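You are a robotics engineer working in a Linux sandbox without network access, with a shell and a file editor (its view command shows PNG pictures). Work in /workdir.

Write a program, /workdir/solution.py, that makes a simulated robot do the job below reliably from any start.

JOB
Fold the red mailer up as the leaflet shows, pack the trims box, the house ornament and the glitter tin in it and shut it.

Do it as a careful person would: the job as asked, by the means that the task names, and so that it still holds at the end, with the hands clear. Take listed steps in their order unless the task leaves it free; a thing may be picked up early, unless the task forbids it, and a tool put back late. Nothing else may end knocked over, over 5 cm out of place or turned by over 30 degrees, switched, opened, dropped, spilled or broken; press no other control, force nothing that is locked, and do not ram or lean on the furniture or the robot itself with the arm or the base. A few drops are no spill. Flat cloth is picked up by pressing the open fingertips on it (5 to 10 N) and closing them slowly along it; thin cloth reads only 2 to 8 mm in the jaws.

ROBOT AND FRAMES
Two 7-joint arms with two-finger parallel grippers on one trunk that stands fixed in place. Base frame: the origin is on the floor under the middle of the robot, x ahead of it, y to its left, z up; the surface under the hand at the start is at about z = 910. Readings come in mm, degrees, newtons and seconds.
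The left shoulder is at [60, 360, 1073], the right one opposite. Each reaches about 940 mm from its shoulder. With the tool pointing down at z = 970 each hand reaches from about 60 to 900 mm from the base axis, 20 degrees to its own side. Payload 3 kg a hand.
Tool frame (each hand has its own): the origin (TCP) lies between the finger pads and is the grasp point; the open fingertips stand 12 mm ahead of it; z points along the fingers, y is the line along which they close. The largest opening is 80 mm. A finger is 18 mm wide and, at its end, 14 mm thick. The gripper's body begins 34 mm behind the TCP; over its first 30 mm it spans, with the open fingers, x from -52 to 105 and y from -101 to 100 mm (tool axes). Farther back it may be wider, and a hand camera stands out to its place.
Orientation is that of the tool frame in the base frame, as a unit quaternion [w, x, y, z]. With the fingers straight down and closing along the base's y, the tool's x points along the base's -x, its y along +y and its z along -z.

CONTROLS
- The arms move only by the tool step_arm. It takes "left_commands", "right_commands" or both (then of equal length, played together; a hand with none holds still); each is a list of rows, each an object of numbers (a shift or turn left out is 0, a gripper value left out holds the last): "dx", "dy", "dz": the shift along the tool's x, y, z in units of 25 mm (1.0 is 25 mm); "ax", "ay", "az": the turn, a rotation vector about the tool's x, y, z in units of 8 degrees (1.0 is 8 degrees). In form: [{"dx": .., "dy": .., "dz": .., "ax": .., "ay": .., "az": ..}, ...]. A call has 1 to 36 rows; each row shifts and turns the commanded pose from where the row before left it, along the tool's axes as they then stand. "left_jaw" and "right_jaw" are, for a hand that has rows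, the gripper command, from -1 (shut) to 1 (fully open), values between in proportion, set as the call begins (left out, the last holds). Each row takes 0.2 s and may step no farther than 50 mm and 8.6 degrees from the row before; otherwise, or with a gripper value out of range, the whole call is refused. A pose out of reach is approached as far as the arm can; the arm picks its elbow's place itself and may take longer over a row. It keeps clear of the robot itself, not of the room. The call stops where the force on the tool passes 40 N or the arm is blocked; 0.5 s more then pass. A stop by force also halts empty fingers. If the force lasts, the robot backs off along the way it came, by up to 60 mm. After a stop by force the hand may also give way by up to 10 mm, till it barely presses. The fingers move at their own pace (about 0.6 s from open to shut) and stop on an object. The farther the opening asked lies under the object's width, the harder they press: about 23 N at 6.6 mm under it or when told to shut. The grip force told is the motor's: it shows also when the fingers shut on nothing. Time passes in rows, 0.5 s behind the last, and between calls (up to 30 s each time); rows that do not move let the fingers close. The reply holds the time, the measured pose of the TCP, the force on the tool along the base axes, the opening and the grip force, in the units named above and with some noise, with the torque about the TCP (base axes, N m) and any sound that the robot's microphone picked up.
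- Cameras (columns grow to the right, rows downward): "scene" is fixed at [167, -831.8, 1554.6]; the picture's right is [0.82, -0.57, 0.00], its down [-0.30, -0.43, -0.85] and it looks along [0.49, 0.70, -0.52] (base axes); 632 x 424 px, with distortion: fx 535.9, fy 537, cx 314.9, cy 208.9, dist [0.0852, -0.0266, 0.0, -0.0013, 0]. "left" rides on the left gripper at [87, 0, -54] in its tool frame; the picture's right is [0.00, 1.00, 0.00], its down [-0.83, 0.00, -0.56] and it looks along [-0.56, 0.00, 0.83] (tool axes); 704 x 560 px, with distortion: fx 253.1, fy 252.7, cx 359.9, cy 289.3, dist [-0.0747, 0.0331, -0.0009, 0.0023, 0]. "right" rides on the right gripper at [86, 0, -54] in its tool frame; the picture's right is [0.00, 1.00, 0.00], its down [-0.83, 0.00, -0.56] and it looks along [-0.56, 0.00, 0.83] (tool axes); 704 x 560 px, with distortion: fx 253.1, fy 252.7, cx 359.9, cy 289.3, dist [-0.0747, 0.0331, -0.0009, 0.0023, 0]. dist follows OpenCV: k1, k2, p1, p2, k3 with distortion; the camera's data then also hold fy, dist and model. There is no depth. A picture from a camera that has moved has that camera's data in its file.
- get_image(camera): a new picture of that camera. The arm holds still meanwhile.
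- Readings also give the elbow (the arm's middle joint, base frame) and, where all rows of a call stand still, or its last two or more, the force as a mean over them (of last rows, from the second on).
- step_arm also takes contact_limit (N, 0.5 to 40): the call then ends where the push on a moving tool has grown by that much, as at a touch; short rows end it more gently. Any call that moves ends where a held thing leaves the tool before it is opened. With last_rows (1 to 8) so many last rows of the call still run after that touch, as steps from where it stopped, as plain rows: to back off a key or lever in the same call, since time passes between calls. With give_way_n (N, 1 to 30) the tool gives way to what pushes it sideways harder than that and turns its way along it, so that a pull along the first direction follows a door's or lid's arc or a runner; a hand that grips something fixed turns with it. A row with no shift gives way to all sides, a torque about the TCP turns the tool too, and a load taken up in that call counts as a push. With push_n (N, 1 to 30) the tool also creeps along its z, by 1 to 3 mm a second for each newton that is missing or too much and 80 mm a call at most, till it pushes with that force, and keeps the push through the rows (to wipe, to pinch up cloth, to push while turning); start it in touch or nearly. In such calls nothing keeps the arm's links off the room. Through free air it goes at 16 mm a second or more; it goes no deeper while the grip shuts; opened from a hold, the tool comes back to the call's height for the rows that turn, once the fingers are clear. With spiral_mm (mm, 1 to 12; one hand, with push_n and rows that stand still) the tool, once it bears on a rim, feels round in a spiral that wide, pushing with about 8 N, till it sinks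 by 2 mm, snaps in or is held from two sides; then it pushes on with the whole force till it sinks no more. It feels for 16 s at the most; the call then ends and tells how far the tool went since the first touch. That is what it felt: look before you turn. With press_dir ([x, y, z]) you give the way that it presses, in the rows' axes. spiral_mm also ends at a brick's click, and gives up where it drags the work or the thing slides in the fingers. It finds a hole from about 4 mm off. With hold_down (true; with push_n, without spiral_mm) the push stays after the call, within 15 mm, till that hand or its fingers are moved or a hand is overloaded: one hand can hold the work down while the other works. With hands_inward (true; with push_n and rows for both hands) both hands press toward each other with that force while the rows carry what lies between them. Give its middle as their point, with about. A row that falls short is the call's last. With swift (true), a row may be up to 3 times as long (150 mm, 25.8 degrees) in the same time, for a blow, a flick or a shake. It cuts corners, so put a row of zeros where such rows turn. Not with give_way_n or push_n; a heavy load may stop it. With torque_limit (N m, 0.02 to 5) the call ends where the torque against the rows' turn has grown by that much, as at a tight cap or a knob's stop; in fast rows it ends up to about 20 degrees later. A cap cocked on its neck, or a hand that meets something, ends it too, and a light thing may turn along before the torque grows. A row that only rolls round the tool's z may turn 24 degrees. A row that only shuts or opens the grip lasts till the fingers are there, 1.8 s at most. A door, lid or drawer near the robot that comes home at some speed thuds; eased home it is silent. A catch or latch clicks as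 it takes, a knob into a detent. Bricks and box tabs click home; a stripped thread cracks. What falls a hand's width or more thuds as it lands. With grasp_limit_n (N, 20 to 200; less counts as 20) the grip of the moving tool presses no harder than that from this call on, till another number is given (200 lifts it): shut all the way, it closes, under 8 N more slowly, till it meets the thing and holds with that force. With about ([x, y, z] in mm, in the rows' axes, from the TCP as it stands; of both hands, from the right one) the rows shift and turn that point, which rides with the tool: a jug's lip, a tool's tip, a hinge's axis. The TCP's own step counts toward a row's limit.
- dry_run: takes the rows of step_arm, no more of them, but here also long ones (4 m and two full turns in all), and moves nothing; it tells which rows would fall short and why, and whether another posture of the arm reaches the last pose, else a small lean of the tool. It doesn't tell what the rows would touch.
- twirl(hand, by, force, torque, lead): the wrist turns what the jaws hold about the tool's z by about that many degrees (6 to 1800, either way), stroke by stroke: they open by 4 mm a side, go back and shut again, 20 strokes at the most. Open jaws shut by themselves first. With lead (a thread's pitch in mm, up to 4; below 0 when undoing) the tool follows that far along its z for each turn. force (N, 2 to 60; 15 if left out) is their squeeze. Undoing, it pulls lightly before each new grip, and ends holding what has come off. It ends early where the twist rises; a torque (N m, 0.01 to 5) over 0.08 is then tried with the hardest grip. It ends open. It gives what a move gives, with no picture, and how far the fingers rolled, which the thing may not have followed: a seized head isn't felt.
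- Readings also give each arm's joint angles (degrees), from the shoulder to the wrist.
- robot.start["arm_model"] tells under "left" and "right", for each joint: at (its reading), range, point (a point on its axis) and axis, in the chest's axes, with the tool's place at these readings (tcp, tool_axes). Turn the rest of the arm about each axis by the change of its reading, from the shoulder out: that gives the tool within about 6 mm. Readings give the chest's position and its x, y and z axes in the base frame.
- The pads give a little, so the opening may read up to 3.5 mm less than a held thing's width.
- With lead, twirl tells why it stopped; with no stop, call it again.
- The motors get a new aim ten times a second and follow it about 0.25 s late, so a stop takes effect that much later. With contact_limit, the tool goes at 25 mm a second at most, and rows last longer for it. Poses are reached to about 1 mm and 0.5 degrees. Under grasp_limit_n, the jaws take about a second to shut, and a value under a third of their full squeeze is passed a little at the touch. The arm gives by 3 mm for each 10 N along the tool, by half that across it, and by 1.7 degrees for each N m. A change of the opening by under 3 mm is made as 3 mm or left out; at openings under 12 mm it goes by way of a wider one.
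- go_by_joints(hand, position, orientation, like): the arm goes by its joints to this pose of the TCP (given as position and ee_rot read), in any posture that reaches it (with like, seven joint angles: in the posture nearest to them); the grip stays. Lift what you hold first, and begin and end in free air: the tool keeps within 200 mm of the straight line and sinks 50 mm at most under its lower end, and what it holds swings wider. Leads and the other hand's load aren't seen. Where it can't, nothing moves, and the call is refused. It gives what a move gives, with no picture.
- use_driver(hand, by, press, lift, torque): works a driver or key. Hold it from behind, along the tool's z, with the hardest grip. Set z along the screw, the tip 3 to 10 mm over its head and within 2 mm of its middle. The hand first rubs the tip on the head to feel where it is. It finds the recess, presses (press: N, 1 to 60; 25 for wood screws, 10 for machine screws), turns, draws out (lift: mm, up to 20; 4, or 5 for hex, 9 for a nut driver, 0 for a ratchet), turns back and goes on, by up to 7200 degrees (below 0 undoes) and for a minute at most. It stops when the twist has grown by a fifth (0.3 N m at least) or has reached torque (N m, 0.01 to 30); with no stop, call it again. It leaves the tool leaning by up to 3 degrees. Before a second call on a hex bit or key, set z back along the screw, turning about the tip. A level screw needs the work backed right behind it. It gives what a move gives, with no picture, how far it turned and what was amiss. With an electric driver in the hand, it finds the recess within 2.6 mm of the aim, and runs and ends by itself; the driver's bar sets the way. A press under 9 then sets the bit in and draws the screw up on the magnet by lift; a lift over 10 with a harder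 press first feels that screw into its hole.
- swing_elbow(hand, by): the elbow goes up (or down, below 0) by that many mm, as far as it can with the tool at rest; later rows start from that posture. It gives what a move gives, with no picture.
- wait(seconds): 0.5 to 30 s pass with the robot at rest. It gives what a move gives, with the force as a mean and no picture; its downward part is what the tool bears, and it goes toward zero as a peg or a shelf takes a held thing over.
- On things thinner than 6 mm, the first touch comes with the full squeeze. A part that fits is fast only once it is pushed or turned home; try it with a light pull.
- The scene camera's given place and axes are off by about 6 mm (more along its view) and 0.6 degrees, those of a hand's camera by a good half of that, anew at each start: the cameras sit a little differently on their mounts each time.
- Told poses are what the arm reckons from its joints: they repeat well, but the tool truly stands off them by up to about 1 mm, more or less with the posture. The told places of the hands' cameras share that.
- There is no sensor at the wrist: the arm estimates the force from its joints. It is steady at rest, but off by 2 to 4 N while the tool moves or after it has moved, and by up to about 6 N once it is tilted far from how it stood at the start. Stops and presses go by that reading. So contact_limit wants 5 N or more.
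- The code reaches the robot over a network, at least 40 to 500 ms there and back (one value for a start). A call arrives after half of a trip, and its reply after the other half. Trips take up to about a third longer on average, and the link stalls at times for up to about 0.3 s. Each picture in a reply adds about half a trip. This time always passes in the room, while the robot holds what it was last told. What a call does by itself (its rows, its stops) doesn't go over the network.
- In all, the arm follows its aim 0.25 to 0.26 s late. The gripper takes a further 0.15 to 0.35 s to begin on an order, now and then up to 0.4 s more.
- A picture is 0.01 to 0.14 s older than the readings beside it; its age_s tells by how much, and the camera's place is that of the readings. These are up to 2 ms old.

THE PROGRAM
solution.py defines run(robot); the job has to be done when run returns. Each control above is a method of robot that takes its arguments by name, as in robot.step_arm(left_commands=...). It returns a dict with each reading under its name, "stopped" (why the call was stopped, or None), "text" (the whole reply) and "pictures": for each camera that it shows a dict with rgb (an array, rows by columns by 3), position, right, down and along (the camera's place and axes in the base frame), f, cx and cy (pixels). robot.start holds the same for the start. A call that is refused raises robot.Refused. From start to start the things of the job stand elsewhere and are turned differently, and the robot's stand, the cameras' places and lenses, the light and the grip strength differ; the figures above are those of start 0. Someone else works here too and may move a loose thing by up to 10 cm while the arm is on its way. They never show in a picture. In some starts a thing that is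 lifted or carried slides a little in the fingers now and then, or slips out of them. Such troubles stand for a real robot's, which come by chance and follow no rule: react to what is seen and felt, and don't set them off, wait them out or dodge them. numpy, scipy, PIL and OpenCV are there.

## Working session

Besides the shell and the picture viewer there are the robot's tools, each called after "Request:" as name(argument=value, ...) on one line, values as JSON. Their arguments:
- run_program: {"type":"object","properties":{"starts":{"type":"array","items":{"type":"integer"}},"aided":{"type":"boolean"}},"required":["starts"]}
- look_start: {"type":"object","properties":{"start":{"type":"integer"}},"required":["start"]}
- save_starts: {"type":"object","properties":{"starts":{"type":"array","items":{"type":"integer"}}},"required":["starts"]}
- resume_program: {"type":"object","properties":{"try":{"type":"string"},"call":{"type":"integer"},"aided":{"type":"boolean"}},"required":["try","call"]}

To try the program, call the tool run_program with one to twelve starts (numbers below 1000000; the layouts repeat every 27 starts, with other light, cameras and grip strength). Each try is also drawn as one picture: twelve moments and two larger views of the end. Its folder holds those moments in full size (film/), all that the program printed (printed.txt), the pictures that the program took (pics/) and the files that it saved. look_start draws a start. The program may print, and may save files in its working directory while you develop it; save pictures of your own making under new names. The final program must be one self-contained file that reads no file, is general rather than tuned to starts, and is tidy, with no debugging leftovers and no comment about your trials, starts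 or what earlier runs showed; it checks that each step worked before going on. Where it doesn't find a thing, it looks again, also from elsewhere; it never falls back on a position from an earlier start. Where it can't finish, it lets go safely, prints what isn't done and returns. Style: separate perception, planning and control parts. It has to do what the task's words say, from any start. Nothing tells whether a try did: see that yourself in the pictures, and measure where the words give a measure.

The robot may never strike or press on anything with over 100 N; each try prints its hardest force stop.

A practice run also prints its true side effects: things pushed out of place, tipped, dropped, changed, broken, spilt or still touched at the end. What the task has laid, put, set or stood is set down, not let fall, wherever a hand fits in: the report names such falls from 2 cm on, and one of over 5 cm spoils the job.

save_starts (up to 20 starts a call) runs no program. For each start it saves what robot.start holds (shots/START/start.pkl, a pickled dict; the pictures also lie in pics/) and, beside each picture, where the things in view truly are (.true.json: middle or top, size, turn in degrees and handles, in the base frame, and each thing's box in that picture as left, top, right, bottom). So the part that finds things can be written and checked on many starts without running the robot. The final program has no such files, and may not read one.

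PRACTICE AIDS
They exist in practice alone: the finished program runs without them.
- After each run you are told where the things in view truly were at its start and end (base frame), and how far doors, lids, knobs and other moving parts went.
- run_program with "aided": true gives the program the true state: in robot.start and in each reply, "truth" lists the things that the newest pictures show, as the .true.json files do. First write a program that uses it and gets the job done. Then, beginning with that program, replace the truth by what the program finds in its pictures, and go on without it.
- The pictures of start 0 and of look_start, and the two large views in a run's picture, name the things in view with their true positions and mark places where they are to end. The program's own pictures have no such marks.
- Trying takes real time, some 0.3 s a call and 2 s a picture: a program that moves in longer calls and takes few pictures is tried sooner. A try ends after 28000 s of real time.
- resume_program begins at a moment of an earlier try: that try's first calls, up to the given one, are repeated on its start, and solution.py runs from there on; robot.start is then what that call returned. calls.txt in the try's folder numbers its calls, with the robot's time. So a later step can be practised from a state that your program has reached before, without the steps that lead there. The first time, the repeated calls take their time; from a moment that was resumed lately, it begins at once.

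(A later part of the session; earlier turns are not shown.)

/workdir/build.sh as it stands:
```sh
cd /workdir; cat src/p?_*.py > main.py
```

```bash
cd /workdir && cat src/p6_job.py
```

```text
# =================================================================================================
# The job
# =================================================================================================

OTHER = {"right": "left", "left": "right"}
SURVEY = ((0, 70, -100, 20, 240), (-40, 80, -160, 32, 230), (-40, 170, 115, -20, 250))
SEARCH = ((600, -150), (720, -50), (520, -280), (620, 250), (700, -300), (700, 400))


class Worker:
    """Looks and moves relative to the mailer. A left hand's poses are the right one's, mirrored."""

    def __init__(self, robot):
        self.arms, self.world = Arms(robot), World(910.0)
        self.room = self.work_pose = None
        self.setbacks = 0                        # how often the present step has gone wrong
        self.cramps = 0                          # and how often that was for lack of room or reach

    def at(self, hand, pose):
        return self.world.mailer @ mirrored(pose, SIDES[hand])

    def go(self, hand, *poses, jaw=None, **options):
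        self.arms.move({hand: [self.at(hand, pose) for pose in poses]},
                       None if jaw is None else {hand: jaw}, **options)

    def go_both(self, **paths):
        self.arms.move({hand: [self.at(hand, pose) for pose in poses] for hand, poses in paths.items()})

    def here(self, hand, measured=False):
        pose = self.arms.pose(hand) if measured else self.arms.aim[hand]
        return mirrored(inverse(self.world.mailer) @ pose, SIDES[hand])

    def approach(self, hand, *poses, jaw):
        """From free air to the first pose, which the hand turns for in the lobby, and on."""
        self.go(hand, make_pose(LOBBY, poses[0]), jaw=jaw)
        self.arms.forget(hand)
        self.go(hand, *poses, settle=True)

    def retire(self, hand, lookout=LOOKOUTS[0]):
        """From free air to the lookout."""
        here = self.here(hand)
        if np.abs(here - lookout).max() > 12:
            far = np.linalg.norm(here[:3, 3] - LOOKOUTS[0][:3, 3]) > 70
            lobby = make_pose((*LOBBY[:2], max(LOBBY[2], here[2, 3])), here)
            self.go(hand, *[lobby] * int(far), lookout, lookout)
        self.arms.forget(hand)
        self.arms.take_posture(hand, ELBOW_UP)

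    def look(self, moved=None):
        """Brings the hands to their lookouts and measures the mailer, with more views if it isn't as
        expected. moved: crease: the angle it should now have."""
        world, views, moved = self.world, [], moved or {}
        suspects = sorted(CREASES, key=lambda name: name not in moved) if self.setbacks else moved
        for lookout, cameras in zip(LOOKOUTS, (SIDES, (*SIDES, "scene"))):
            for hand in SIDES:
                self.retire(hand, lookout)
            views += [self.arms.view(camera) for camera in cameras]
            state, share = world.track(views, moved, suspects)
            if share > 0.62 and all(abs(state[name] - moved.get(name, world.state[name])) < 15 for name in CREASES):
                break
        if share < 0.6:
            raise Trouble("the mailer isn't seen as it should be")
        world.accept(state)
        world.track_packed(views)

    def check_place(self, *hands):
        """Makes sure, just before a touch, that the mailer is still where it was measured."""
        world = self.world
        state, share = world.locate([self.arms.view(hand) for hand in hands], world.state)
        if share > 0.55 and np.linalg.norm(mailer_pose(state)[:3, 3] - world.mailer[:3, 3]) > 6:
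            raise Trouble("the mailer has moved")
        if share < 0.35 and not self.setbacks:
            raise Trouble("the mailer isn't seen where it was")

    def shut_on_card(self, hand, least=1.5, most=8.0):
        if not least < self.arms.set_jaws(hand, 0) < most:
            raise Trouble(f"the {hand} hand missed the card")

    def hold_front(self, hand, u, height=34.0, pitch=0.0):
        """Pinches the front wall. Gives the hand's pose."""
        pose = front_pinch(u, self.world.state["front"], height, pitch)
        self.approach(hand, make_pose((u + 20, FRONT_V - 10, 160), pose), raised(pose, 70), jaw=36)
        self.check_place(hand)
        self.go(hand, pose, step=15, settle=True)
        self.shut_on_card(hand)
        return pose

    def hold_side(self, hand):
        """Pinches the hand's own side wall, once that is rolled in. Gives the hand's pose."""
        self.approach(hand, shift(x=60) @ backed(SIDE_HOLD, 90), backed(SIDE_HOLD, 60), jaw=34)
        self.check_place(hand)
        self.go(hand, SIDE_HOLD, step=15, settle=True)
        self.shut_on_card(hand, 5, 13)
        return SIDE_HOLD

    def let_go(self, hand, opening=30.0, distance=60.0):
        self.arms.set_jaws(hand, opening, rows=3)
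        self.go(hand, backed(self.here(hand), distance))
        self.arms.forget(hand)

    def hold_down(self, hand, pose, force=25.0):
        self.arms.press(hand, self.at(hand, pose), force)

    def crease(self, hand, wall, pose_at, tool_point, angles, goal):
        """Presses a wall on through the angles till it is at the goal or resists. Gives the last."""
        for angle in angles:
            self.go(hand, pose_at(angle), pose_at(angle))
            if fold_reached(self.here(hand, True), tool_point, wall) > goal or self.arms.force(hand)[2] > 20:
                break
        return angle

    def require(self, names, least, most=180):
        for name in names:
            if not least <= self.world.state[name] <= most:
                raise Trouble(f"the {name} stands at {self.world.state[name]:.0f} degrees")


class Layout(Worker):
    """Surveys the counter, moves the things about and lays the blank out at the counter's edge."""

    def overlook(self, station):
        """Both hands look at the flat blank from one of the survey's stations."""
        ahead, aside, azimuth, pitch, distance = station
        x, y, z = np.clip(apply(self.world.mailer, BLANK_MIDDLE), (520, 0, 0), (640, 180, 2000))
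        poses = {hand: placed((x + ahead, y - side * aside, z), downward(side * azimuth, pitch), (0, 0, distance))
                 for hand, side in SIDES.items()}
        self.travel(**poses)
        return [self.arms.view(hand) for hand in SIDES]

    def travel(self, **poses):
        """Up, over and down."""
        aim = self.arms.aim
        self.arms.move({hand: [risen(hand, aim[hand], 0.9 * max(pose[2, 3] - aim[hand][2, 3], 0)), pose, pose, pose]
                        for hand, pose in poses.items()}, settle=True)
        self.arms.forget(*poses)

    def stand_by(self, hand, aside=380):
        self.travel(**{hand: placed((430, 10 - aside * SIDES[hand], self.world.state["z"] + 290), downward(180))})

    def glance(self, place, azimuth, pitch, side):
        """A view from a place overhead, in a list: the one of the hand on that side of the mailer,
        or else the other one's. The list is empty if neither gets there."""
        for hand in sorted(SIDES, key=lambda hand: SIDES[hand] * (side - 150)):
            with suppress(OutOfReach):
                self.stand_by(OTHER[hand])
                self.travel(**{hand: placed(place, downward(azimuth * SIDES[hand], pitch))})
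                return [self.arms.view(hand)]
        return []

    def survey(self):
        world = self.world
        first = [self.arms.view(*pair) for pair in self.arms.robot.start["pictures"].items()]
        world.state, _ = search_blank(first, world.state)
        views = [view for station in SURVEY for view in self.overlook(station)] + [self.arms.view("scene")]
        world.state, _ = search_blank(views, world.state)
        if not world.calibrate(views):
            raise Trouble("the flat blank wasn't found")
        edge = find_counter_edge(views + first, world.state)
        if edge is None:
            raise Trouble("the counter's edge wasn't found")
        for aside in (190, 380):
            self.stand_by("right", aside)
            views.append(self.arms.view("right"))
        for name in world.find_things(views, THINGS):
            views += self.seek(name)
        self.room = Room(carve_heights(views + first, world.state), world.state["z"], edge).without(world.things)
        self.work_pose = choose_work_pose(self.room)

    def seek(self, name):
        """Looks for a thing from above, where it was last and here and there. Gives the views."""
        world, views, stations = self.world, [], list(SEARCH)
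        if name in world.things:
            x, y = world.things[name][:2, 3]
            stations.insert(0, (min(x - 30, 700), y))
        for x, y in stations:
            latest = self.glance((x, y, world.state["z"] + 290), 180, 10, y)
            views += latest
            if found := latest and not world.find_things(latest, [name]):
                break
        if found or name in world.things and world.find_fallen(views, name):
            near = self.look_down(name)          # in a single view a thing on its edge can pass for a flat one
            if found and world.track_thing(near, name) or world.find_fallen(near, name):
                return views
        raise Trouble(f"the {name} wasn't found")

    def look_down(self, name):
        """Two views straight down, beside a thing."""
        x, y, z = self.world.things[name][:3, 3]
        views = [view for ahead, aside in ((-50, -50), (0, 50))
                 for view in self.glance((min(x + ahead, 790), y + aside, z + 260), -20, -35, y)]
        if not views:
            raise OutOfReach(f"no hand gets over the {name}")
        return views

    def look_round(self, name):
        """Sees more exactly how much room there is round a thing."""
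        views, state = self.look_down(name), self.world.state
        self.room = self.room.lowered(np.minimum(carve_heights(views, state),
                                                 slope_heights(views, state, self.world.things[name][:2, 3])))
        if not self.world.track_thing(views, name):
            self.seek(name)

    def look_at_blank(self):
        views = self.overlook(SURVEY[0])
        state, share = self.world.locate(views, self.world.state)
        if share < 0.7:
            views += self.overlook(SURVEY[1])
            state, share = self.world.locate(views, search_blank(views, state)[0])
        if share < 0.6:
            raise Trouble("the flat blank wasn't found")
        self.world.expect(mailer_pose(state))

    def room_for(self, name, state=None, but=None):
        """The room with the mailer and the other things in it."""
        others = {other: pose for other, pose in self.world.things.items() if other not in (name, but)}
        return self.room.holding(others, state or self.world.state)

    def routes(self, name, hand, end, points, loaded=False):
        """Ways for the hand to a pose, the best first."""
        start, places = self.arms.aim[hand], [LOBBY]
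        if loaded:
            places += itertools.product((190, 240, 290), (-25, 30), (start[2, 3] - self.room.z, 115))
        detours = [apply(self.world.mailer, np.multiply(place, (side, 1, 1))) for place in places
                   for side in (1, -1) if place is LOBBY or side * (self.world.state["y"] - start[1, 3]) > 0]
        ways = plan_routes(self.room_for(name), hand, start, end, points, [start[:3, 3]] * loaded + detours, loaded)
        return [poses for cost, poses in ways if cost < ways[0][0] + 8]

    def choose_grasp(self, name, plain, sequel=None):
        """The hand, its grasp in the thing's frame and its way there; None if none has room.
        sequel(hand, grasp): the ranked ways to go on from a grasp."""
        pose = self.world.things[name]
        grasps = plan_grasps(self.room_for(name), name, pose, plain)
        if sequel:
            grasps = ranked([(cost + way[0], hand, grasp) for cost, hand, grasp in thinned(grasps, pose)
                             for way in sequel(hand, grasp)[:1]], np.inf)
        for _, hand, grasp in grasps[:12]:
            self.stand_by(OTHER[hand])
            route = self.routes(name, hand, way_down(pose @ grasp)[0], hand_points(GRASP_OPENING))[0]
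            if self.arms.reaches({hand: route + way_down(pose @ grasp)}):
                return hand, grasp, route
        return None

    def come_over(self, hand, name, route, opening):
        """Takes the route to above a thing. Tells whether that is still where it was."""
        before = self.world.things[name]
        self.arms.move({hand: [*route, route[-1]]}, {hand: opening}, settle=True)
        self.arms.forget(hand)
        if not self.world.track_thing([self.arms.view(hand)], name):
            self.seek(name)
            return False
        return displacement(name, before, self.world.things[name]) < 10

    def pick_up(self, name, plain, sequel=None):
        """Takes a thing, with a plain grasp or with any; makes room for that first if need be.
        Gives the hand and its pose in the thing's frame."""
        looked = False
        for _ in range(8):
            if self.world.standing_height(name):
                self.topple(name)
            elif choice := self.choose_grasp(name, plain, sequel):
                hand, grasp, route = choice
                if self.come_over(hand, name, route, GRASP_OPENING) and self.grip(hand, name, grasp):
                    return hand, grasp
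            elif not looked:
                self.look_round(name)
                looked = True
            elif plain and self.choose_grasp(name, False):
                self.park(name, self.room.reserving([], self.work_pose))
            else:
                self.make_room(name)
        raise Trouble(f"the {name} could not be taken")

    def grip(self, hand, name, grasp):
        """From above a thing down to it and, with it, up a little. Tells whether it was caught."""
        arms, (above, near, pose) = self.arms, way_down(self.world.things[name] @ grasp)
        arms.move({hand: [near]}, step=20, settle=True)
        arms.move({hand: [pose]}, step=8)
        if 44 < arms.set_jaws(hand, 0, rows=5) < 64:
            arms.move({hand: [raised(pose, 10), near]}, step=15, carrying=True)
            return True
        arms.set_jaws(hand, GRASP_OPENING)
        arms.move({hand: [near, above]}, step=20)
        arms.forget(hand)
        return False

    def make_room(self, name):
        """Takes away a neighbour that hems a thing in, or else pushes the thing."""
        things = self.world.things
        distances = {other: np.linalg.norm(things[other][:3, 3] - things[name][:3, 3]) for other in things
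                     if other != name and other not in self.world.packed}
        neighbour = next((other for other in sorted(distances, key=distances.get)
                          if distances[other] < 170 and self.choose_grasp(other, False)), None)
        helps = neighbour and plan_grasps(self.room_for(name, None, neighbour), name, things[name], False)
        if not helps and self.push_free(name):
            return
        if not neighbour:
            raise OutOfReach(f"there is no room to take the {name}")
        self.park(neighbour, self.room.reserving([], self.work_pose, things[name]))

    def push_free(self, name):
        """Pushes a thing that is hemmed in to where it can be taken. Tells whether there is a way."""
        for _, hand, poses, end in plan_pushes(self.room_for(name), name, self.world.things[name])[:10]:
            if self.push(name, hand, poses):
                self.world.things[name] = end
                self.seek(name)
                return True
        return False

    def topple(self, name):
        """Lays a thing flat that has come to stand on an edge."""
        ways = plan_topples(self.room_for(name), name, self.world.things[name], self.world.standing_height(name))
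        if not any(self.push(name, hand, poses) for _, hand, poses in ways[:10]):
            raise OutOfReach(f"there is no room to lay the {name} flat")
        self.seek(name)

    def push(self, name, hand, poses):
        """Takes the shut fingers down to the first pose, through the others and up, if the arm can."""
        arms = self.arms
        self.stand_by(OTHER[hand])
        route = self.routes(name, hand, raised(way_down(poses[0])[0], 30), hand_points(0))[0]
        if not arms.reaches({hand: route + poses}):
            return False
        arms.move({hand: route}, {hand: 0}, settle=True)
        arms.move({hand: way_down(poses[0])}, step=10)
        arms.move({hand: poses}, step=5)
        arms.move({hand: way_down(poses[-2])[::-1]}, step=15, settle=True)
        arms.forget(hand)
        return True

    def carry(self, hand, name, grasp, *poses):
        load = apply(inverse(grasp), thing_points(name) - (0, 0, 8))
        routes = self.routes(name, hand, poses[0], np.vstack([hand_points(50), load]), loaded=True)
        route = next((route for route in routes[:8] if self.arms.reaches({hand: route})), routes[0])
        self.arms.move({hand: [*route, *poses[1:], poses[-1]]}, step=25, carrying=True, settle=True)

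    def park(self, name, taken):
        """Sets a thing down where it is out of the way and easy to take."""
        arms, things = self.arms, self.world.things

        def spots(hand, grasp):
            later = self.room_for(name, open_box(self.work_pose))
            return plan_parking(self.room_for(name), later, taken, name, things[name], hand, grasp)

        hand, grasp = self.pick_up(name, False, spots)
        spot = next((spot for _, spot in spots(hand, grasp)[:10] if arms.reaches({hand: way_down(spot @ grasp)})),
                    things[name])
        above, near, pose = way_down(spot @ grasp)
        self.carry(hand, name, grasp, near)
        arms.move({hand: [raised(pose, 0.7)] * 2}, step=8, carrying=True)
        arms.set_jaws(hand, GRASP_OPENING)
        arms.forget(hand)
        things[name] = spot
        self.come_over(hand, name, [near, above], GRASP_OPENING)

    def lay_out(self):
        """Clears the way and slides the blank till its front wall stands out over the edge."""
        for name in THINGS if self.setbacks else ():
            self.seek(name)
        seen, unsettled = False, set() if self.setbacks else set(THINGS)
        for _ in range(16):
            off = inverse(self.work_pose) @ self.world.mailer
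            arrived = abs(off[0, 3]) < 12 and -10 < off[1, 3] < 3 and abs(yaw_of(off)) < 2
            path = [self.world.mailer] if arrived else plan_slide(self.room, self.world.mailer, self.work_pose)
            taken = self.room.reserving(path, self.work_pose)
            gaps = {name: taken.clearance([pose], thing_points(name))[0] for name, pose in self.world.things.items()}
            movers = [name for name in sorted(gaps, key=gaps.get)
                      if gaps[name] < 4 or arrived and name in unsettled and self.is_awkward(name)]
            if movers:
                self.park(movers[0], taken)
                unsettled.discard(movers[0])
                seen = False
            elif not seen:
                self.look_at_blank()
                seen = True
            elif arrived:
                return
            else:
                self.slide(path)
                seen = False
        raise Trouble("the blank didn't get to the counter's edge")

    def is_awkward(self, name):
        """Whether a thing will be hard to take once the box stands in the arm's way."""
        later = self.room_for(name, open_box(self.room.handy_pose(self.work_pose[1, 3])))
        return not ranked(plan_grasps(later, name, self.world.things[name], False), 2)

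    def slide(self, path):
        """Slides the blank along as much of the path as the hands can with one hold."""
        arms = self.arms

        def cage(poses, gap, height=0.0):
            return {hand: [raised(pose @ notch_pose(*notch, gap), height) for pose in poses]
                    for hand, notch in notches.items()}

        for count, notches in plan_strokes(self.room.holding(self.world.things), path)[:8]:
            above, stroke = cage(path[:1], 5, 60), cage([*path[:count:3], path[count - 1]], 0)
            if arms.reaches({hand: above[hand] + stroke[hand] for hand in SIDES}):
                break
        else:
            raise OutOfReach("the blank can't be slid from where it lies")
        arms.move(cage(path[:1] * 3, 5, 60), dict.fromkeys(SIDES, NOTCH_OPENING), settle=True)
        arms.forget(*SIDES)
        self.check_place(*SIDES)
        try:
            arms.move(cage(path[:1], 5, 5), step=15, settle=True)
            arms.move(cage(path[:1], 5, -0.4), step=2)
            arms.move(cage(path[:1], 0.8, -0.4), step=3)
            arms.move(cage(path[:count], 0.8, -0.4), step=9)
            self.world.expect(path[count - 1])
            arms.move(cage([path[count - 1]], 2, 6), step=3)
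        finally:
            arms.move({hand: [raised(arms.aim[hand], 55)] for hand in SIDES}, step=20)
            arms.forget(*SIDES)
```

```bash
cd /workdir && cat src/p7_fold.py src/p8_run.py
```

```text
class Job(Layout):
    """The leaflet's steps and the packing. Each begins and ends with the hands at their lookouts."""

    TRIES = 7
    ELSEWHERE = ((0, 0), (0, 0), (20, 20), (-15, -20), (25, -10), (-15, 25), (0, 0))

    def begin(self):
        """Looks again after a setback, and brings the mailer back to where the hands work best; or
        a little elsewhere, if they have lacked room or reach there."""
        if self.setbacks:
            self.look()
        ahead, aside = self.ELSEWHERE[self.cramps]
        goal = shift(ahead, aside * (4 if "left inner" in self.world.locked else 1)) @ self.work_pose
        off = inverse(goal) @ self.world.mailer
        if np.linalg.norm(off[:2, 3]) > 15 or abs(yaw_of(off)) > 9:
            hand = "right" if self.world.state["y"] < 130 else "left"
            pose = self.hold_side(hand) if self.world.state["left wing"] > 45 else self.hold_front(hand, 30, 44)
            self.arms.move({hand: [goal @ mirrored(pose, SIDES[hand])]}, step=10)
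            self.world.expect(goal)
            self.let_go(hand)
            self.look()

    def raise_front_wall(self):
        self.look()
        if self.world.state["front"] < 20 and self.setbacks:
            self.lay_out()
            self.look()
        if self.world.state["front"] < 78:
            self.lift_front_wall(0 if self.world.state["front"] < 60 else 40)
        self.require(["front"], 78, 95)
        self.work_pose = self.room.handy_pose(self.work_pose[1, 3])

    def lift_front_wall(self, first):
        """Lifts the wall, from that angle on, and creases it well past upright."""
        start = shift(y=-30) @ front_lift(first, 5)
        self.arms.take_posture("right", ELBOW_OUT)
        self.approach("left", raised(BASE_HOLD, 70), jaw=OPEN)
        self.approach("right", raised(start, 100), start, jaw=OPEN)
        self.check_place("left")
        self.hold_down("left", BASE_HOLD)
        self.go("right", front_lift(first, 5), step=8)
        self.go("right", *[front_lift(a) for a in (*range(0, 30, 3), *range(30, 141, 5)) if a >= first])
        angle = self.crease("right", "front", front_lift, FRONT_FINGER, range(146, 176, 3), 148)
        self.go("right", *[front_lift(a, 3) for a in range(angle - 5, 70, -5)])
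        self.arms.forget("right")
        self.go("right", shift(60, 0, 80) @ self.here("right"))
        self.arms.ease_off("left", 80)
        self.look({"front": 84, "right front ear": -5, "left front ear": -5})

    def raise_back_wall(self):
        self.begin()
        if self.world.state["back"] < 76:
            self.crease_back_wall(self.world.state["back"])
        self.require(["back"], 76, 95)

    def crease_back_wall(self, angle):
        """Raises the wall from that angle, by the lid, and creases it well past upright."""
        if angle < 40:
            self.lift_by_wing(max(angle, 0))
            self.hold_down("right", MIDDLE_HOLD)
            self.go("left", *[folded(("back", a)) @ wing_pinch(10) for a in (*range(58, 77, 3), *range(73, 54, -3))])
            self.arms.ease_off("right", 90)
            self.go("right", raised(FLAP_HOLD, 70), raised(FLAP_HOLD, 50))
            self.arms.forget("right")
            angle = 55
        else:
            self.approach("right", raised(FLAP_HOLD, 70), jaw=60)
            self.approach("left", shift(x=70) @ lid_lever(angle - 6), lid_lever(angle - 6), jaw=OPEN)
        self.hold_down("right", FLAP_HOLD)
        self.go("left", lid_lever(angle), jaw=OPEN, step=12)
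        self.go("left", *map(lid_lever, sweep(angle + 3, 143, 4)))
        self.arms.ease_off("right", 120)
        way = [shift(110, 0, 65) @ back_press(125), raised(back_press(125), 30)]
        self.go("right", *way, back_press(122), jaw=0, settle=True)
        self.go("right", *map(back_press, range(126, 151, 3)))
        angle = self.crease("right", "back", back_press, FRONT_PAD, sweep(153, 168, 2.5), 148.5)
        self.go("right", *map(back_press, np.arange(angle - 4, 122, -4)), *way[::-1], shift(90, 0, 35) @ way[0])
        self.arms.forget("right")
        self.go("left", *map(lid_lever, range(140, 73, -6)))
        self.go("left", shift(x=70) @ self.here("left"), settle=True)
        self.look({"back": 83, "lid": 0, "right back ear": -8, "left back ear": -8})

    def lift_by_wing(self, back):
        """Rolls the blank up by its front wall so that the left hand can pinch a wing, and lays it
        down again with the lid raised. back: the back wall's angle so far."""
        def wing(roll, pitch, fold, *pinch):
            return tipped(roll, -END_U, pitch) @ folded(("back", max(fold, back))) @ wing_pinch(*pinch)

        def over_base(pitch):
            return shift(*apply(tipped(0, 1, pitch), (30, -3, CARD)) - (30, -3, CARD)) @ MIDDLE_HOLD

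        catch, shares = wing(26, -11, 0, 0, -47, -10, 165), sweep(0, 1, 1 / 15)[1:]
        self.approach("left", backed(catch, 70), jaw=OPEN)
        grip = self.hold_front("right", 30)
        self.go("right", *[tipped(26 * k, END_U, 5 * k) @ grip for k in sweep(0.1, 1, 0.1)])
        self.go("left", catch, step=10)
        self.go_both(right=[tipped(26 - 26 * k, END_U, 5 + 5 * k) @ grip for k in shares],
                     left=[wing(26 - 26 * k, 43 * k - 11, 10 * k, 10 * k, 47 * k - 47, 15 * k - 10, 165 + 18 * k)
                           for k in shares])
        self.shut_on_card("left")
        self.let_go("right", 50, 70)
        self.go("right", raised(over_base(32), 60), raised(over_base(32), 2), jaw=60)
        self.go_both(right=[raised(over_base(32 - 32 * k), 1) for k in shares],
                     left=[wing(0, 32 - 32 * k, 10 + 46 * k, 10) for k in shares])

    def fold_ears(self, hand):
        self.begin()
        state, ears = self.world.state, {f"{hand} back ear": self.fold_back_ear, f"{hand} front ear": self.fold_front_ear}
        open_ears = [ear for ear in ears if state[ear] < 58]
        if open_ears:
            self.hold_front(OTHER[hand], 72, 54, 29)
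            for ear in open_ears:
                ears[ear](hand, state[PANELS[ear][0]])
            self.let_go(OTHER[hand])
            self.look({**dict.fromkeys(open_ears, 70), "back": state["back"] - 2})
        self.require(ears, 58, 100)

    def fold_back_ear(self, hand, wall):
        def beside(skew, out, off):
            way = folded(("back", wall), ("back ear", 32))[:3, :3] @ (out, 0, off)
            return shift(*way) @ back_ear_pinch(32, wall, skew)

        self.approach(hand, raised(beside(25, 65, 8), 50), beside(25, 50, 8), jaw=OPEN)
        self.go(hand, beside(25, 17, 8), beside(25, 15, -6), beside(38, 0, -6), step=10)
        self.go(hand, back_ear_pinch(32, wall), jaw=0)
        self.shut_on_card(hand)
        self.go(hand, *[back_ear_pinch(a, np.interp(a, (32, 50), (wall, 80))) for a in sweep(38, 90, 6)])
        self.go(hand, *[shift(x=-4) @ back_ear_pinch(90, 80)] * 3, jaw=14)
        pushing = back_ear_pinch(90, 80, 27)
        self.go(hand, shift(x=-8) @ pushing, shift(x=-36) @ pushing, step=5)
        way_out = ((-28, -9, 0), (-14, -15, 1), (4, -17, 2), (14, -17, 4), (14, -30, 50))
        self.go(hand, *[shift(*offset) @ pushing for offset in way_out], step=8)
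        self.arms.forget(hand)

    def fold_front_ear(self, hand, wall):
        start, end = front_ear_pinch(22, wall), front_ear_pinch(122, wall)
        self.go(hand, shift(x=45) @ backed(start, 90), backed(start, 70), jaw=60, settle=True)
        self.go(hand, start, step=15)
        self.arms.set_jaws(hand, 5.5)
        self.go(hand, *[front_ear_pinch(a, wall) for a in sweep(27, 122, 5.3)])
        self.go(hand, *[end @ shift(y=7)] * 2, jaw=14)
        self.go(hand, *[end @ shift(y=10)] * 2)
        self.go(hand, *[front_ear_pinch(a, wall) for a in sweep(122, 76, 6.6)])
        self.let_go(hand, 24)
        self.go(hand, shift(60, 0, 40) @ self.here(hand))

    def roll_side(self, hand):
        if not self.setbacks:
            self.arms.clicks = 0
        self.begin()
        if f"{hand} inner" in self.world.locked:
            return
        if self.world.state[f"{hand} outer"] > 80:
            self.approach(hand, raised(side_pinch(28, 46), 80), side_pinch(28, 46), jaw=34)
            self.lock_side(hand)
        elif hand == "right":
            self.roll_first_side()
        else:
            self.roll_second_side()
        self.look()

    def roll_first_side(self):
        """The right side, with both walls held upright so that their ears let the top down."""
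        grip = self.hold_front("left", 45)
        self.raise_side("right", grip, END_U)
        self.go("left", folded(("front", 90 - self.world.state["front"])) @ grip, step=3)
        self.go("right", *map(side_roll, range(68, 153, 4)))
        self.let_go("left", 20)
        self.go("left", shift(40, 0, 170) @ self.here("left"), shift(30, -40, 70) @ lid_prop(90), jaw=0)
        self.go("left", raised(lid_prop(63), 50), lid_prop(63))
        slack = self.arms.force("left")
        self.go("left", lid_prop(91), step=10)
        try:
            if np.linalg.norm(self.arms.force("left") - slack) > 8:      # the back ear is caught on the top's end
                self.go("right", *map(side_roll, (*range(148, 131, -4), *range(132, 153, 4))))
            self.roll_inner_wall("right")
        finally:
            self.go("left", lid_prop(86), raised(lid_prop(86), 55), shift(120, -100, 55) @ lid_prop(86))
            self.arms.forget("left")
        self.lock_side("right")

    def roll_second_side(self):
        """The left side, whose ears are pressed in further first, now that the walls are stiff."""
        grip = self.hold_front("right", 58)
        for wall in ("back", "front"):
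            near = shift(x=18) @ ear_press(wall, 70)
            clear = shift(25, -15 * (wall == "back"), 45) @ near
            self.retire("left")
            self.approach("left", clear, near, jaw=OPEN)
            self.go("left", *[ear_press(wall, a) for a in (*range(62, 163, 5), *range(155, 60, -8))], near, clear)
            self.arms.forget("left")
        self.retire("left")
        self.raise_side("left", grip, 100)
        self.go("left", *map(side_roll, range(68, 153, 4)))
        self.let_go("right", 20)
        self.go("right", shift(120, 0, 40) @ self.here("right"))
        self.roll_inner_wall("left")
        self.lock_side("left")

    def raise_side(self, hand, grip, pivot):
        """Rolls the mailer up for a finger to get under the side flap, which stays on the finger as
        the mailer is laid down again."""
        roll, shares = bearing(np.sqrt((pivot + 220) ** 2 - 140 ** 2), 140), sweep(0, 1, 1 / 15)[1:]
        under = side_catch(roll, -pivot, 0, 30)
        self.go(hand, make_pose(LOBBY, under), jaw=ROLL_OPENING)
        self.go(hand, shift(36, 0, 35) @ under, settle=True)
        self.go(OTHER[hand], *[tipped(roll * k, pivot) @ grip for k in sweep(0.1, 1, 0.1)])
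        self.go(hand, under, step=15)
        self.go_both(**{OTHER[hand]: [tipped(roll - roll * k, pivot) @ grip for k in shares],
                        hand: [side_catch(roll - roll * k, -pivot, 65 * k * (0.7 + 0.3 * k), 30 - 30 * k)
                               for k in shares]})

    def roll_inner_wall(self, hand):
        self.go(hand, *map(side_roll, range(156, 237, 4)))
        if self.arms.force(hand)[2] > 14:
            raise Trouble(f"the {hand} wall didn't roll in")
        for opening in (38, 28):
            self.go(hand, *[side_pinch(opening, 49, 18)] * 3, jaw=opening)
        self.go(hand, *[side_pinch(14, 46)] * 3, jaw=18)

    def lock_side(self, hand):
        """Pinches the inner wall to the outer one, time and again, and presses its tabs into the slots."""
        arms = self.arms
        for pinches in range(24):
            self.go(hand, *[side_pinch(11, 46)] * 4, jaw=0)
            if arms.opening(hand) < 5:
                break
            if arms.opening(hand) < 9.7 + 0.03 * pinches:
                self.go(hand, *[side_pinch(11, 42)] * 2, jaw=14)
                arms.set_jaws(hand, 8.6)
                self.press_wall(hand, 31, lambda: arms.clicks)
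            if arms.clicks:
                break
            arms.set_jaws(hand, arms.opening(hand) + 5, rows=2)
        arms.forget(hand)
        self.go(hand, *[side_pinch(11, 42)] * 2, jaw=16)
        self.press_wall(hand, 30, lambda: arms.force(hand)[2] > 24)
        self.let_go(hand)
        if not arms.clicks:
            raise Trouble(f"the {hand} wall's tabs didn't click home")
        self.world.state.update(rolled_side(hand), front=88, back=89)
        self.world.locked.update(rolled_side(hand))

    def press_wall(self, hand, force, enough):
        """Presses on the side wall's top with the palm, with up to that force, till it is enough."""
        z = 34.0
        for _ in range(7):
            self.go(hand, *[side_pinch(11, z)] * 3)
            if enough():
                break
            z -= np.clip((force - self.arms.force(hand)[2]) / 2, -2, 6)
        self.go(hand, *[side_pinch(11, 41)] * 3)

    def pack(self, name):
        world = self.world
        if self.setbacks:
            for hand in SIDES:
                self.stand_by(hand)
            self.look()
            self.seek(name)
        if not self.is_packed(name):
            self.begin()
            self.put_in(name)
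        world.packed[name] = inverse(world.mailer) @ world.things[name]
        self.look()

    def put_in(self, name):
        """Lays a thing in its slot; or in the middle, on top, if another has slipped out of its own."""
        arms, world = self.arms, self.world
        strays = sum(abs(pose[0, 3] - SLOT_U * SLOTS[other]) > 9 for other, pose in world.packed.items())
        side = 0 if strays else SLOTS[name]
        hand, grasp = self.pick_up(name, plain=True)
        facing = turn("z", -90 - yaw_of(grasp))
        end = world.mailer @ raised(slot_pose(side), (0, 3, 20)[strays]) @ facing @ grasp
        inward = -side * world.mailer[:3, 0]

        def over(height, way):
            return shift(*inward * way) @ raised(end, height)

        self.carry(hand, name, grasp, shift(*-20 * world.mailer[:3, 1]) @ over(95, 12), over(84, 12))
        self.check_place(*SIDES)
        arms.move({hand: [over(12, 8), over(2, 0), end]}, step=12, carrying=True)
        width = arms.opening(hand)
        arms.move({hand: [end] * 4}, {hand: width + 7})
        world.things[name] = world.mailer @ shift(SLOT_U * side, 3, CARD) @ facing
        arms.forget(hand)
        if side:                                 # the inner finger nudges it out, to make room for the third
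            arms.move({hand: [end, end, over(0, -1.5), over(0, -3), over(0, -3)]}, {hand: width - 1})
            arms.move({hand: [over(0, 1.5)] * 2}, {hand: width + 5})
        arms.move({hand: [over(25, 6), over(90, 12), over(90, 12)]}, step=15)
        arms.forget(hand)
        if not world.track_thing([arms.view(hand)], name) or not self.is_packed(name):
            raise Trouble(f"the {name} isn't seen in the box")

    def is_packed(self, name):
        u, v, _ = apply(inverse(self.world.mailer), self.world.things[name][:3, 3])
        return abs(u) < OUTER_U - 20 and abs(v) < BACK_V - 15

    def fold_wings(self):
        self.work_pose = self.room.handy_pose(min(self.work_pose[1, 3], 100))
        self.begin()
        for hand in ("left", "right"):
            if self.world.state[f"{hand} wing"] < 86:
                self.fold_wing(hand)
        self.require(["left wing", "right wing"], 86, 105)

    def fold_wing(self, hand):
        self.hold_front(OTHER[hand], 42, 52)
        start = shift(y=12) @ wing_press(0)
        self.approach(hand, shift(50, -50, 60) @ start, shift(45, 0, 20) @ start, start, jaw=OPEN)
        self.go(hand, *map(wing_press, (*range(0, 100, 6), *range(102, 175, 4), *range(168, 70, -8))),
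                shift(30, -20, 20) @ wing_press(72))
        self.arms.forget(hand)
        self.let_go(OTHER[hand], distance=110)
        self.look({f"{hand} wing": 91})

    def fold_tuck(self):
        self.begin()
        state = self.world.state
        if state["tuck"] < 42:
            self.crease_tuck(state["lid"], state["tuck"])
        self.require(["tuck"], 42)

    def hold_left_wall(self):
        self.approach("left", shift(90, 0, 90) @ TOP_HOLD, raised(TOP_HOLD, 20), jaw=70)
        self.check_place("left")
        self.hold_down("left", TOP_HOLD, 18)

    def leave_left_wall(self):
        self.arms.ease_off("left", 8)
        self.go("left", shift(70, 0, 30) @ self.here("left"))
        self.arms.forget("left")

    def crease_tuck(self, lid, angle):
        """Pinches the tuck flap, which stands at that angle, and folds it with the lid drawn back."""
        start, first = tuck_pinch(lid, angle), max(angle, 15 - lid)
        self.approach("right", shift(30, -40, 10) @ backed(start, 50), backed(start, 50), jaw=50)
        self.hold_left_wall()
        self.go("right", start, step=15)
        self.go("right", *[tuck_pinch(lid, first)] * 3, jaw=0)
        self.shut_on_card("right")
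        self.go("right", *[tuck_pinch(lid - (lid + 11) * k, first + (102 - first) * k) for k in sweep(0, 1, 1 / 17)])
        rest = max(lid - 40, 0)
        self.go("right", *[tuck_pinch(rest - (rest + 11) * k, 54 + 48 * k) for k in sweep(7 / 8, 0, 1 / 8)])
        self.let_go("right", 30, 45)
        self.leave_left_wall()
        self.look({"lid": rest, "tuck": 50})

    def clear_side_walls(self):
        """Draws things that have slid to a side wall out of the way of the lid's wings."""
        world = self.world
        for _ in range(4):
            name = max(world.packed, key=world.outer_edge)
            u, excess = world.packed[name][0, 3], world.outer_edge(name) - (WING_U - CARD)
            if excess < 0 or world.state["lid"] > 12:
                return
            hand, start = "right" if u > 0 else "left", thing_drag(abs(u) - 17)
            end, way = shift(x=-excess - 5) @ start, (shift(0, -30, 110), shift(0, -7, 45), shift(z=4))
            self.approach(hand, way[0] @ start, jaw=OPEN)
            self.check_place(*SIDES)
            self.go(hand, way[1] @ start, way[2] @ start, step=12, settle=True)
            self.go(hand, raised(start, -3), raised(start, -3), raised(end, -3), raised(end, -3), way[2] @ end, step=2)
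            self.go(hand, way[1] @ end, way[0] @ end, step=15)
            self.arms.forget(hand)
            self.look()

    def shut_lid(self):
        if self.setbacks:
            self.fold_tuck()
        self.clear_side_walls()
        lid, tuck = self.world.state["lid"], self.world.state["tuck"]
        inside = lid > 80 or lid > 58 and tuck > 90
        stroke = list(map(lid_press, sweep(lid - 4, 93, 0.9))) if inside else closing_stroke(lid, min(tuck, 75))
        self.approach("right", shift(40, -70, 35) @ stroke[0], raised(stroke[0], 25), jaw=STRADDLE)
        self.hold_left_wall()
        self.go("right", *stroke, *stroke[-1:] * 10, step=10)
        felt = min(lid_reached(self.here("right", True)), 91)
        self.go("right", raised(stroke[-1], 90), step=10)
        self.arms.forget("right")
        self.leave_left_wall()
        self.look({"lid": felt, "tuck": 179 - felt})
        if felt < 88:
            raise Trouble(f"the lid resists at {felt:.0f} degrees")
        self.require(["lid"], 87)

    def steps(self):
        return [("find the mailer and the things", self.survey),
                ("lay the blank out", self.lay_out),
                ("raise the front wall", self.raise_front_wall),
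                ("raise the back wall", self.raise_back_wall),
                *[(f"fold the {hand} ears in", partial(self.fold_ears, hand)) for hand in ("left", "right")],
                *[(f"roll the {hand} wall in", partial(self.roll_side, hand)) for hand in ("right", "left")],
                *[(f"pack the {name}", partial(self.pack, name)) for name in SLOTS],
                ("fold the lid's wings", self.fold_wings),
                ("fold the tuck flap", self.fold_tuck),
                ("shut the lid", self.shut_lid)]

    def attempt(self, name, step):
        """Does a step. After a trouble the hands go back to free air and the step begins anew, with
        a new look. Tells whether it got done."""
        self.cramps = 0
        for self.setbacks in range(self.TRIES):
            try:
                step()
                return True
            except Trouble as trouble:
                print(f"Trying to {name}: {trouble}.")
                self.cramps += isinstance(trouble, OutOfReach)
                self.arms.go_back()
        return False

    def give_up(self):
        """Leaves the hands open and clear of everything."""
        for hand in SIDES:
            with suppress(Trouble):
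                self.arms.set_jaws(hand, OPEN)
                self.stand_by(hand)


def run(robot):
    job = Job(robot)
    steps = job.steps()
    for index, (name, step) in enumerate(steps):
        if not job.attempt(name, step):
            job.give_up()
            print("Not done:", "; ".join(name for name, _ in steps[index:]))
            return
    print("The mailer is folded, packed and shut.")
```

```bash
cd /workdir && sed -i 's/self.hold_front(OTHER\[hand\], 42, 52)/self.hold_front(OTHER[hand], 42, 44)/' src/p7_fold.py && bash build.sh && cat dev.py && ls runs | tail -60 | tr '\n' ' ' && ls runs/133_start77 && ls shots | tr '\n' ' '
```

```text
"""dev wrapper: logs estimates against truth, saves the job at each step"""
import sys,pickle,traceback,glob,time
sys.path.insert(0,'/workdir')
import main; from main import *
np.set_printoptions(precision=1,suppress=True,linewidth=200)
F=[]
def log(*a):
    if not F: F.append(open('log.txt','w'))
    print(*a,file=F[0],flush=True)
def where():
    f=[x for x in traceback.extract_stack() if x.filename.endswith('main.py') and x.name not in('move','go','go_both','<listcomp>','set_jaws','attempt')]
    return '>'.join(x.name for x in f[-2:])+':%d'%f[-1].lineno if f else ''
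short=lambda n:''.join(w[0] for w in n.split())
class Proxy:
    def __init__(s,r,n=0): s.r=r; s.n=n; s.Refused=r.Refused; s.start=r.start; s.tr={}; s.raw=[(c,p,{k:v for k,v in r.start.items() if k!='pictures'}) for c,p in r.start.get('pictures',{}).items()]; s.last=r.start; s.all=[]; s.note(r.start)
    def note(s,x):
        for t in x.get('truth') or []:
            o=s.tr.get(t['name'])
            if o and t['name'] in (*THINGS,'red mailer') and np.linalg.norm(np.subtract(t['centre'],o['centre']))>12: log('  .#%d MOVED'%s.n,t['name'],np.round([*o['centre'],o['yaw']]).astype(int),'->',np.round([*t['centre'],t['yaw'],t.get('tilt',0)]).astype(int),'since',o['n'])
            s.tr[t['name']]={**t,'n':s.n}; s.all.append(t)
    def inside(s,x):
        T={t['name']:t for t in x.get('truth') or []}; m=T.get('red mailer'); L=s.__dict__.setdefault('ins',{})
        if not m: return
        if m.get('tilt',0)>2 and L: log('  .#%d mailer tilt'%s.n,m['tilt'])
        if m.get('tilt',0)>2: return
        for name in THINGS:
            if name in T:
                P=inverse(flat_pose(*m['centre'],m['yaw']))@flat_pose(*T[name]['centre'],T[name]['yaw']); q=np.array([P[0,3],P[1,3],wrap(yaw_of(P),180)*(name!='glitter tin')])
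                if abs(P[0,3])>90 or abs(P[1,3])>50 or P[2,3]>15: continue
                if name not in L or np.abs(q-L[name]).max()>2: log('  #%d INBOX'%s.n,name,q); L[name]=q
    def dry_run(s,**k):
        x=s.r.dry_run(**k); s.n+=1
        if not x['text'].startswith('every row'): log('  #%d DRY'%s.n,where(),x['text'][:230].replace('\n',' '))
        return x
    def get_image(s,**k):
        x=s.r.get_image(**k); s.n+=1; s.note(x)
        s.vlog(k['camera'],x)
        if s.raw is not None: s.raw.append((k['camera'],x['pictures'][k['camera']],{a:b for a,b in s.last.items() if a!='pictures'}))
        return x
    def vlog(s,c,x):
        with open('views.pkl','ab') as f: pickle.dump((s.n,c,{a:b for a,b in x['pictures'][c].items() if a!='rgb'},{a:b for a,b in s.last.items() if a not in('pictures','text','truth')},dict(s.job.world.state),dict(s.job.world.things),x.get('truth')),f)
    def step_arm(s,**k):
        x=s.last=s.r.step_arm(**k); s.n+=1; s.note(x); s.inside(x); H=[h for h in SIDES if h+'_commands' in k]
        ang=' '.join(short(t['name'][11:])+'=%d'%t['now'] for t in x.get('truth') or [] if 'now' in t and 'mailer' in t['name'] and abs(t['now'])>1.5 and abs(t['now']-89.5)>2)
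        for t in x.get('truth') or []:
            for h in H:
                if t['name'] in THINGS and 40<x[h+'_gripper_width']<56:
                    P=make_pose(x[h+'_position'],Rotation.from_quat(np.roll(x[h+'_ee_rot'],-1)).as_matrix()); q=apply(inverse(P),t['centre'])
                    if np.linalg.norm(q)<50: ang+=' HELD%s tilt %d'%(q,t.get('tilt',0))
        heard=[l for l in x['text'].splitlines() if l.startswith('heard')]
        log('  .#%d t=%.0f'%(s.n,x['t']),where(),*['%s p%s F%s w%.1f g%.0f'%(h[0],np.round(x[h+'_position']).astype(int),np.round(x[h+'_force']).astype(int),x[h+'_gripper_width'],x[h+'_finger_force']) for h in H],ang,'|',*[str(np.round(x[h+'_joint angles']).astype(int)) for h in H])
        if x['stopped'] or heard: log('  #%d'%s.n,where(),(x['stopped'] or '')[:110],*heard)
        return x
    def __getattr__(s,name):
        def f(**k): x=s.last=getattr(s.r,name)(**k); s.n+=1; s.note(x); log('  #%d'%s.n,name,where(),x['stopped'] or '',*[str(np.round(x[h+'_joint angles']).astype(int)) for h in SIDES]); return x
        return f
def start(robot,first=0,last=99,src=None,patch=None,at=None,call=None,trouble=False):
    job=Job(robot); n=0
    if src:
        d=pickle.load(open('/workdir/runs/%s/job%d.pkl'%(src,first if at is None else at),'rb')); n=d.pop('n'); job.__dict__.update(d); job.arms.reading=robot.start; job.world.__dict__.setdefault('rests',{})
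        if call: n=call; job.arms.aim={h:job.arms.pose(h) for h in SIDES}
    p=job.arms.robot=Proxy(robot,n); p.job=job; p.raw=None if src else p.raw; W=World
    def report(self,tag,st=None,share=0):
        st=st or self.state; m=p.tr.get('red mailer'); o=[]
        for name in CREASES:
            t=p.tr.get('red mailer '+{'front':'front wall','back':'back wall','tuck':'tuck flap'}.get(name,name.replace('outer','outer wall').replace('inner','inner wall').replace('top','wall top').replace('wing','lid wing')))
            if t and p.n-t['n']<4 and (abs(t['now']-st[name])>2.5 or abs(t['now'])>15 and abs(t['now']-90)>1.5): o.append('%s=%d%+.0f'%(short(name),t['now'],st[name]-t['now']))
            elif not t and abs(st[name])>15: o.append('%s~%d'%(short(name),st[name]))
        log(' #%d'%p.n,tag,'%.2f'%share,np.round([st['x'],st['y'],st['yaw']]).astype(int),'err',np.array([st['x']-m['centre'][0],st['y']-m['centre'][1],wrap(st['yaw']-m['yaw'])]) if m else '',*o)
    def hook(cls,name,after):
        g=getattr(cls,name)
        def f(self,*a,**k): r=g(self,*a,**k); after(self,r,*a); return r
        setattr(cls,name,f)
    def thing(self,r,views,name):
        t=p.tr.get(name); P=self.things[name]
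        log(' #%d'%p.n,name,r,np.round([*P[:2,3],yaw_of(P)]).astype(int),'err',(np.r_[P[:3,3]+[0,0,9]-t['centre'],wrap(yaw_of(P)-t['yaw'],180)],t['tilt']) if t else '', apply(inverse(self.mailer),t['centre']) if t else '')
    hook(W,'track',lambda self,r,*a:report(self,where().split(':')[0],*r)); hook(W,'calibrate',lambda self,r,*a:report(self,'calibrate')); hook(W,'track_thing',thing)
    hook(World,'locate',lambda self,r,*a:'check_place' in where() and log(' #%d check'%p.n,where(),'%.2f'%r[1],np.array([r[0][k]-self.state[k] for k in('x','y','yaw')])))
    def fallen(self,r,views,name,*a):
        t=p.tr.get(name); P=self.things[name]; log(' #%d fallen'%p.n,name,r,'%.2f'%SF[0],'h%d'%self.standing_height(name),np.round([*P[:2,3],yaw_of(P)]).astype(int),'true',np.round([*t['centre'],t['yaw'],t['tilt']]).astype(int))
    SF=[0]; sf=main.search_fallen
    def sf2(*a): r=sf(*a); SF[0]=r[0]; return r
    main.search_fallen=sf2; hook(W,'find_fallen',fallen)
    gb=Arms.go_back
    def go_back(self): log('== TROUBLE #%d'%p.n,sys.exc_info()[1]); gb(self)
    Arms.go_back=go_back
    if patch: patch(job)
    for i,(name,step) in enumerate(job.steps()):
        if i<first: continue
        job.arms.robot=None; pickle.dump({**{k:v for k,v in job.__dict__.items() if not callable(v)},'n':p.n},open('job%d.pkl'%i,'wb')); job.arms.robot=p
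        if i>=last: break
        log('== %d %s call %d t=%.0f'%(i,name,p.n,job.arms.reading['t']))
        if trouble and i==first:
            def step(step=step):
                if not job.setbacks: raise Trouble('resumed')
                step()
        try: ok=job.attempt(name,step)
        except Exception: log(traceback.format_exc()); raise
        if i==0 and p.raw: pickle.dump((p.raw,p.all),open('survey.pkl','wb')); p.raw=None
        if not ok: log('== FAILED',name); return job
    log('== END call %d t=%.0f'%(p.n,job.arms.reading['t']))
    return job
116_start41 117_start41 118_start48 118_start49 118_start50 118_start51 118_start52 118_start53 118_start54 118_start55 118_start56 118_start57 118_start58 118_start59 119_start50 119_start55 120_start50 121_start50 122_start50 123_start50 124_start50 125_start50 126_start50 127_start50 128_start50 129_start60 129_start61 129_start62 129_start63 129_start64 129_start65 129_start66 129_start67 129_start68 129_start69 129_start70 129_start71 130_start64 131_start60 132_start71 133_start72 133_start73 133_start74 133_start75 133_start76 133_start77 133_start78 133_start79 133_start80 133_start81 133_start82 133_start83 134_start82 135_start82 136_start82 137_start82 138_start72 139_start82 140_start82 141_start82 calls.txt
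film
film.png
job0.pkl
job1.pkl
job10.pkl
job11.pkl
job12.pkl
job13.pkl
job2.pkl
job3.pkl
job4.pkl
job5.pkl
job6.pkl
job7.pkl
job8.pkl
job9.pkl
log.txt
pics
printed.txt
solution.py
survey.pkl
views.pkl
0 1 10 11 12 13 14 15 16 17 18 19 2 20 21 22 23 24 25 26 3 4 5 6 7 8 9 
```

```bash
cd /workdir && cat t31.py; cat wrapper_solution.py; ls runs/*/job1.pkl | wc -l; ls -la --time-style=+%H:%M runs/*/job1.pkl | awk '{print $6,$7}' | tr '\n' ' '
```

```text
"""when did bystanders move: from the truth beside the pictures"""
import sys,vw,numpy as np
for run in sys.argv[1:]:
    R=vw.records(run); seen=[]
    for n,(r,p) in R.items():
        for t in r[6] or []:
            if any(k in t['name'] for k in ('tree','tablet','gable','window','holder','leaflet')):
                c=np.array(t['centre']); key=t['name']
                if not any(s[0]==key and np.linalg.norm(s[1]-c)<2.5 for s in seen):
                    seen.append((key,c))
                    if n>22: print(run,n,key,c.round(),round(t['yaw']),t.get('tilt'))
import sys; sys.path.insert(0,'/workdir')
import dev
def run(robot): dev.start(robot)
95
22:05 runs/083_start10/job1.pkl 22:05 runs/083_start2/job1.pkl 22:05 runs/083_start4/job1.pkl 22:05 runs/083_start7/job1.pkl 22:17 runs/089_start10/job1.pkl 22:17 runs/089_start2/job1.pkl 22:17 runs/089_start4/job1.pkl 22:17 runs/089_start7/job1.pkl 22:23 runs/091_start10/job1.pkl 22:23 runs/091_start2/job1.pkl 22:23 runs/091_start7/job1.pkl 23:16 runs/094_start0/job1.pkl 23:16 runs/094_start10/job1.pkl 23:16 runs/094_start2/job1.pkl 23:16 runs/094_start7/job1.pkl 23:56 runs/096_start15/job1.pkl 23:56 runs/096_start16/job1.pkl 23:56 runs/096_start22/job1.pkl 23:56 runs/096_start24/job1.pkl 23:56 runs/096_start3/job1.pkl 23:56 runs/096_start6/job1.pkl 00:28 runs/098_start1/job1.pkl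 00:28 runs/098_start15/job1.pkl 00:28 runs/098_start22/job1.pkl 00:28 runs/098_start4/job1.pkl 00:28 runs/098_start5/job1.pkl 00:28 runs/098_start6/job1.pkl 00:28 runs/098_start8/job1.pkl 00:28 runs/098_start9/job1.pkl 01:01 runs/100_start11/job1.pkl 01:01 runs/100_start12/job1.pkl 01:01 runs/100_start13/job1.pkl 01:01 runs/100_start14/job1.pkl 01:01 runs/100_start17/job1.pkl 01:00 runs/100_start18/job1.pkl 01:01 runs/100_start19/job1.pkl 01:01 runs/100_start20/job1.pkl 01:32 runs/102_start27/job1.pkl 01:50 runs/105_start10/job1.pkl 01:51 runs/105_start16/job1.pkl 01:50 runs/105_start21/job1.pkl 01:51 runs/105_start23/job1.pkl 01:51 runs/105_start24/job1.pkl 01:50 runs/105_start27/job1.pkl 01:51 runs/105_start3/job1.pkl 01:50 runs/105_start7/job1.pkl 02:09 runs/106_start10/job1.pkl 02:09 runs/106_start12/job1.pkl 02:27 runs/108_start10/job1.pkl 02:28 runs/108_start13/job1.pkl 02:27 runs/108_start15/job1.pkl 02:27 runs/108_start2/job1.pkl 02:27 runs/108_start25/job1.pkl 02:27 runs/108_start26/job1.pkl 02:27 runs/108_start27/job1.pkl 02:28 runs/108_start3/job1.pkl 02:51 runs/109_start31/job1.pkl 02:51 runs/109_start32/job1.pkl 02:50 runs/109_start33/job1.pkl 02:51 runs/109_start35/job1.pkl 02:50 runs/109_start36/job1.pkl 02:51 runs/109_start38/job1.pkl 02:50 runs/109_start39/job1.pkl 02:50 runs/109_start41/job1.pkl 02:50 runs/109_start44/job1.pkl 02:50 runs/109_start45/job1.pkl 02:50 runs/109_start46/job1.pkl 02:50 runs/109_start47/job1.pkl 04:15 runs/119_start50/job1.pkl 04:15 runs/119_start55/job1.pkl 05:03 runs/129_start60/job1.pkl 05:02 runs/129_start61/job1.pkl 05:03 runs/129_start62/job1.pkl 05:02 runs/129_start63/job1.pkl 05:02 runs/129_start64/job1.pkl 05:03 runs/129_start65/job1.pkl 05:02 runs/129_start66/job1.pkl 05:02 runs/129_start67/job1.pkl 05:03 runs/129_start68/job1.pkl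 05:02 runs/129_start69/job1.pkl 05:02 runs/129_start70/job1.pkl 05:02 runs/129_start71/job1.pkl 05:38 runs/131_start60/job1.pkl 05:49 runs/133_start72/job1.pkl 05:49 runs/133_start73/job1.pkl 05:49 runs/133_start74/job1.pkl 05:49 runs/133_start75/job1.pkl 05:49 runs/133_start76/job1.pkl 05:49 runs/133_start77/job1.pkl 05:49 runs/133_start78/job1.pkl 05:49 runs/133_start79/job1.pkl 05:49 runs/133_start80/job1.pkl 05:49 runs/133_start81/job1.pkl 05:49 runs/133_start82/job1.pkl 05:49 runs/133_start83/job1.pkl 
```

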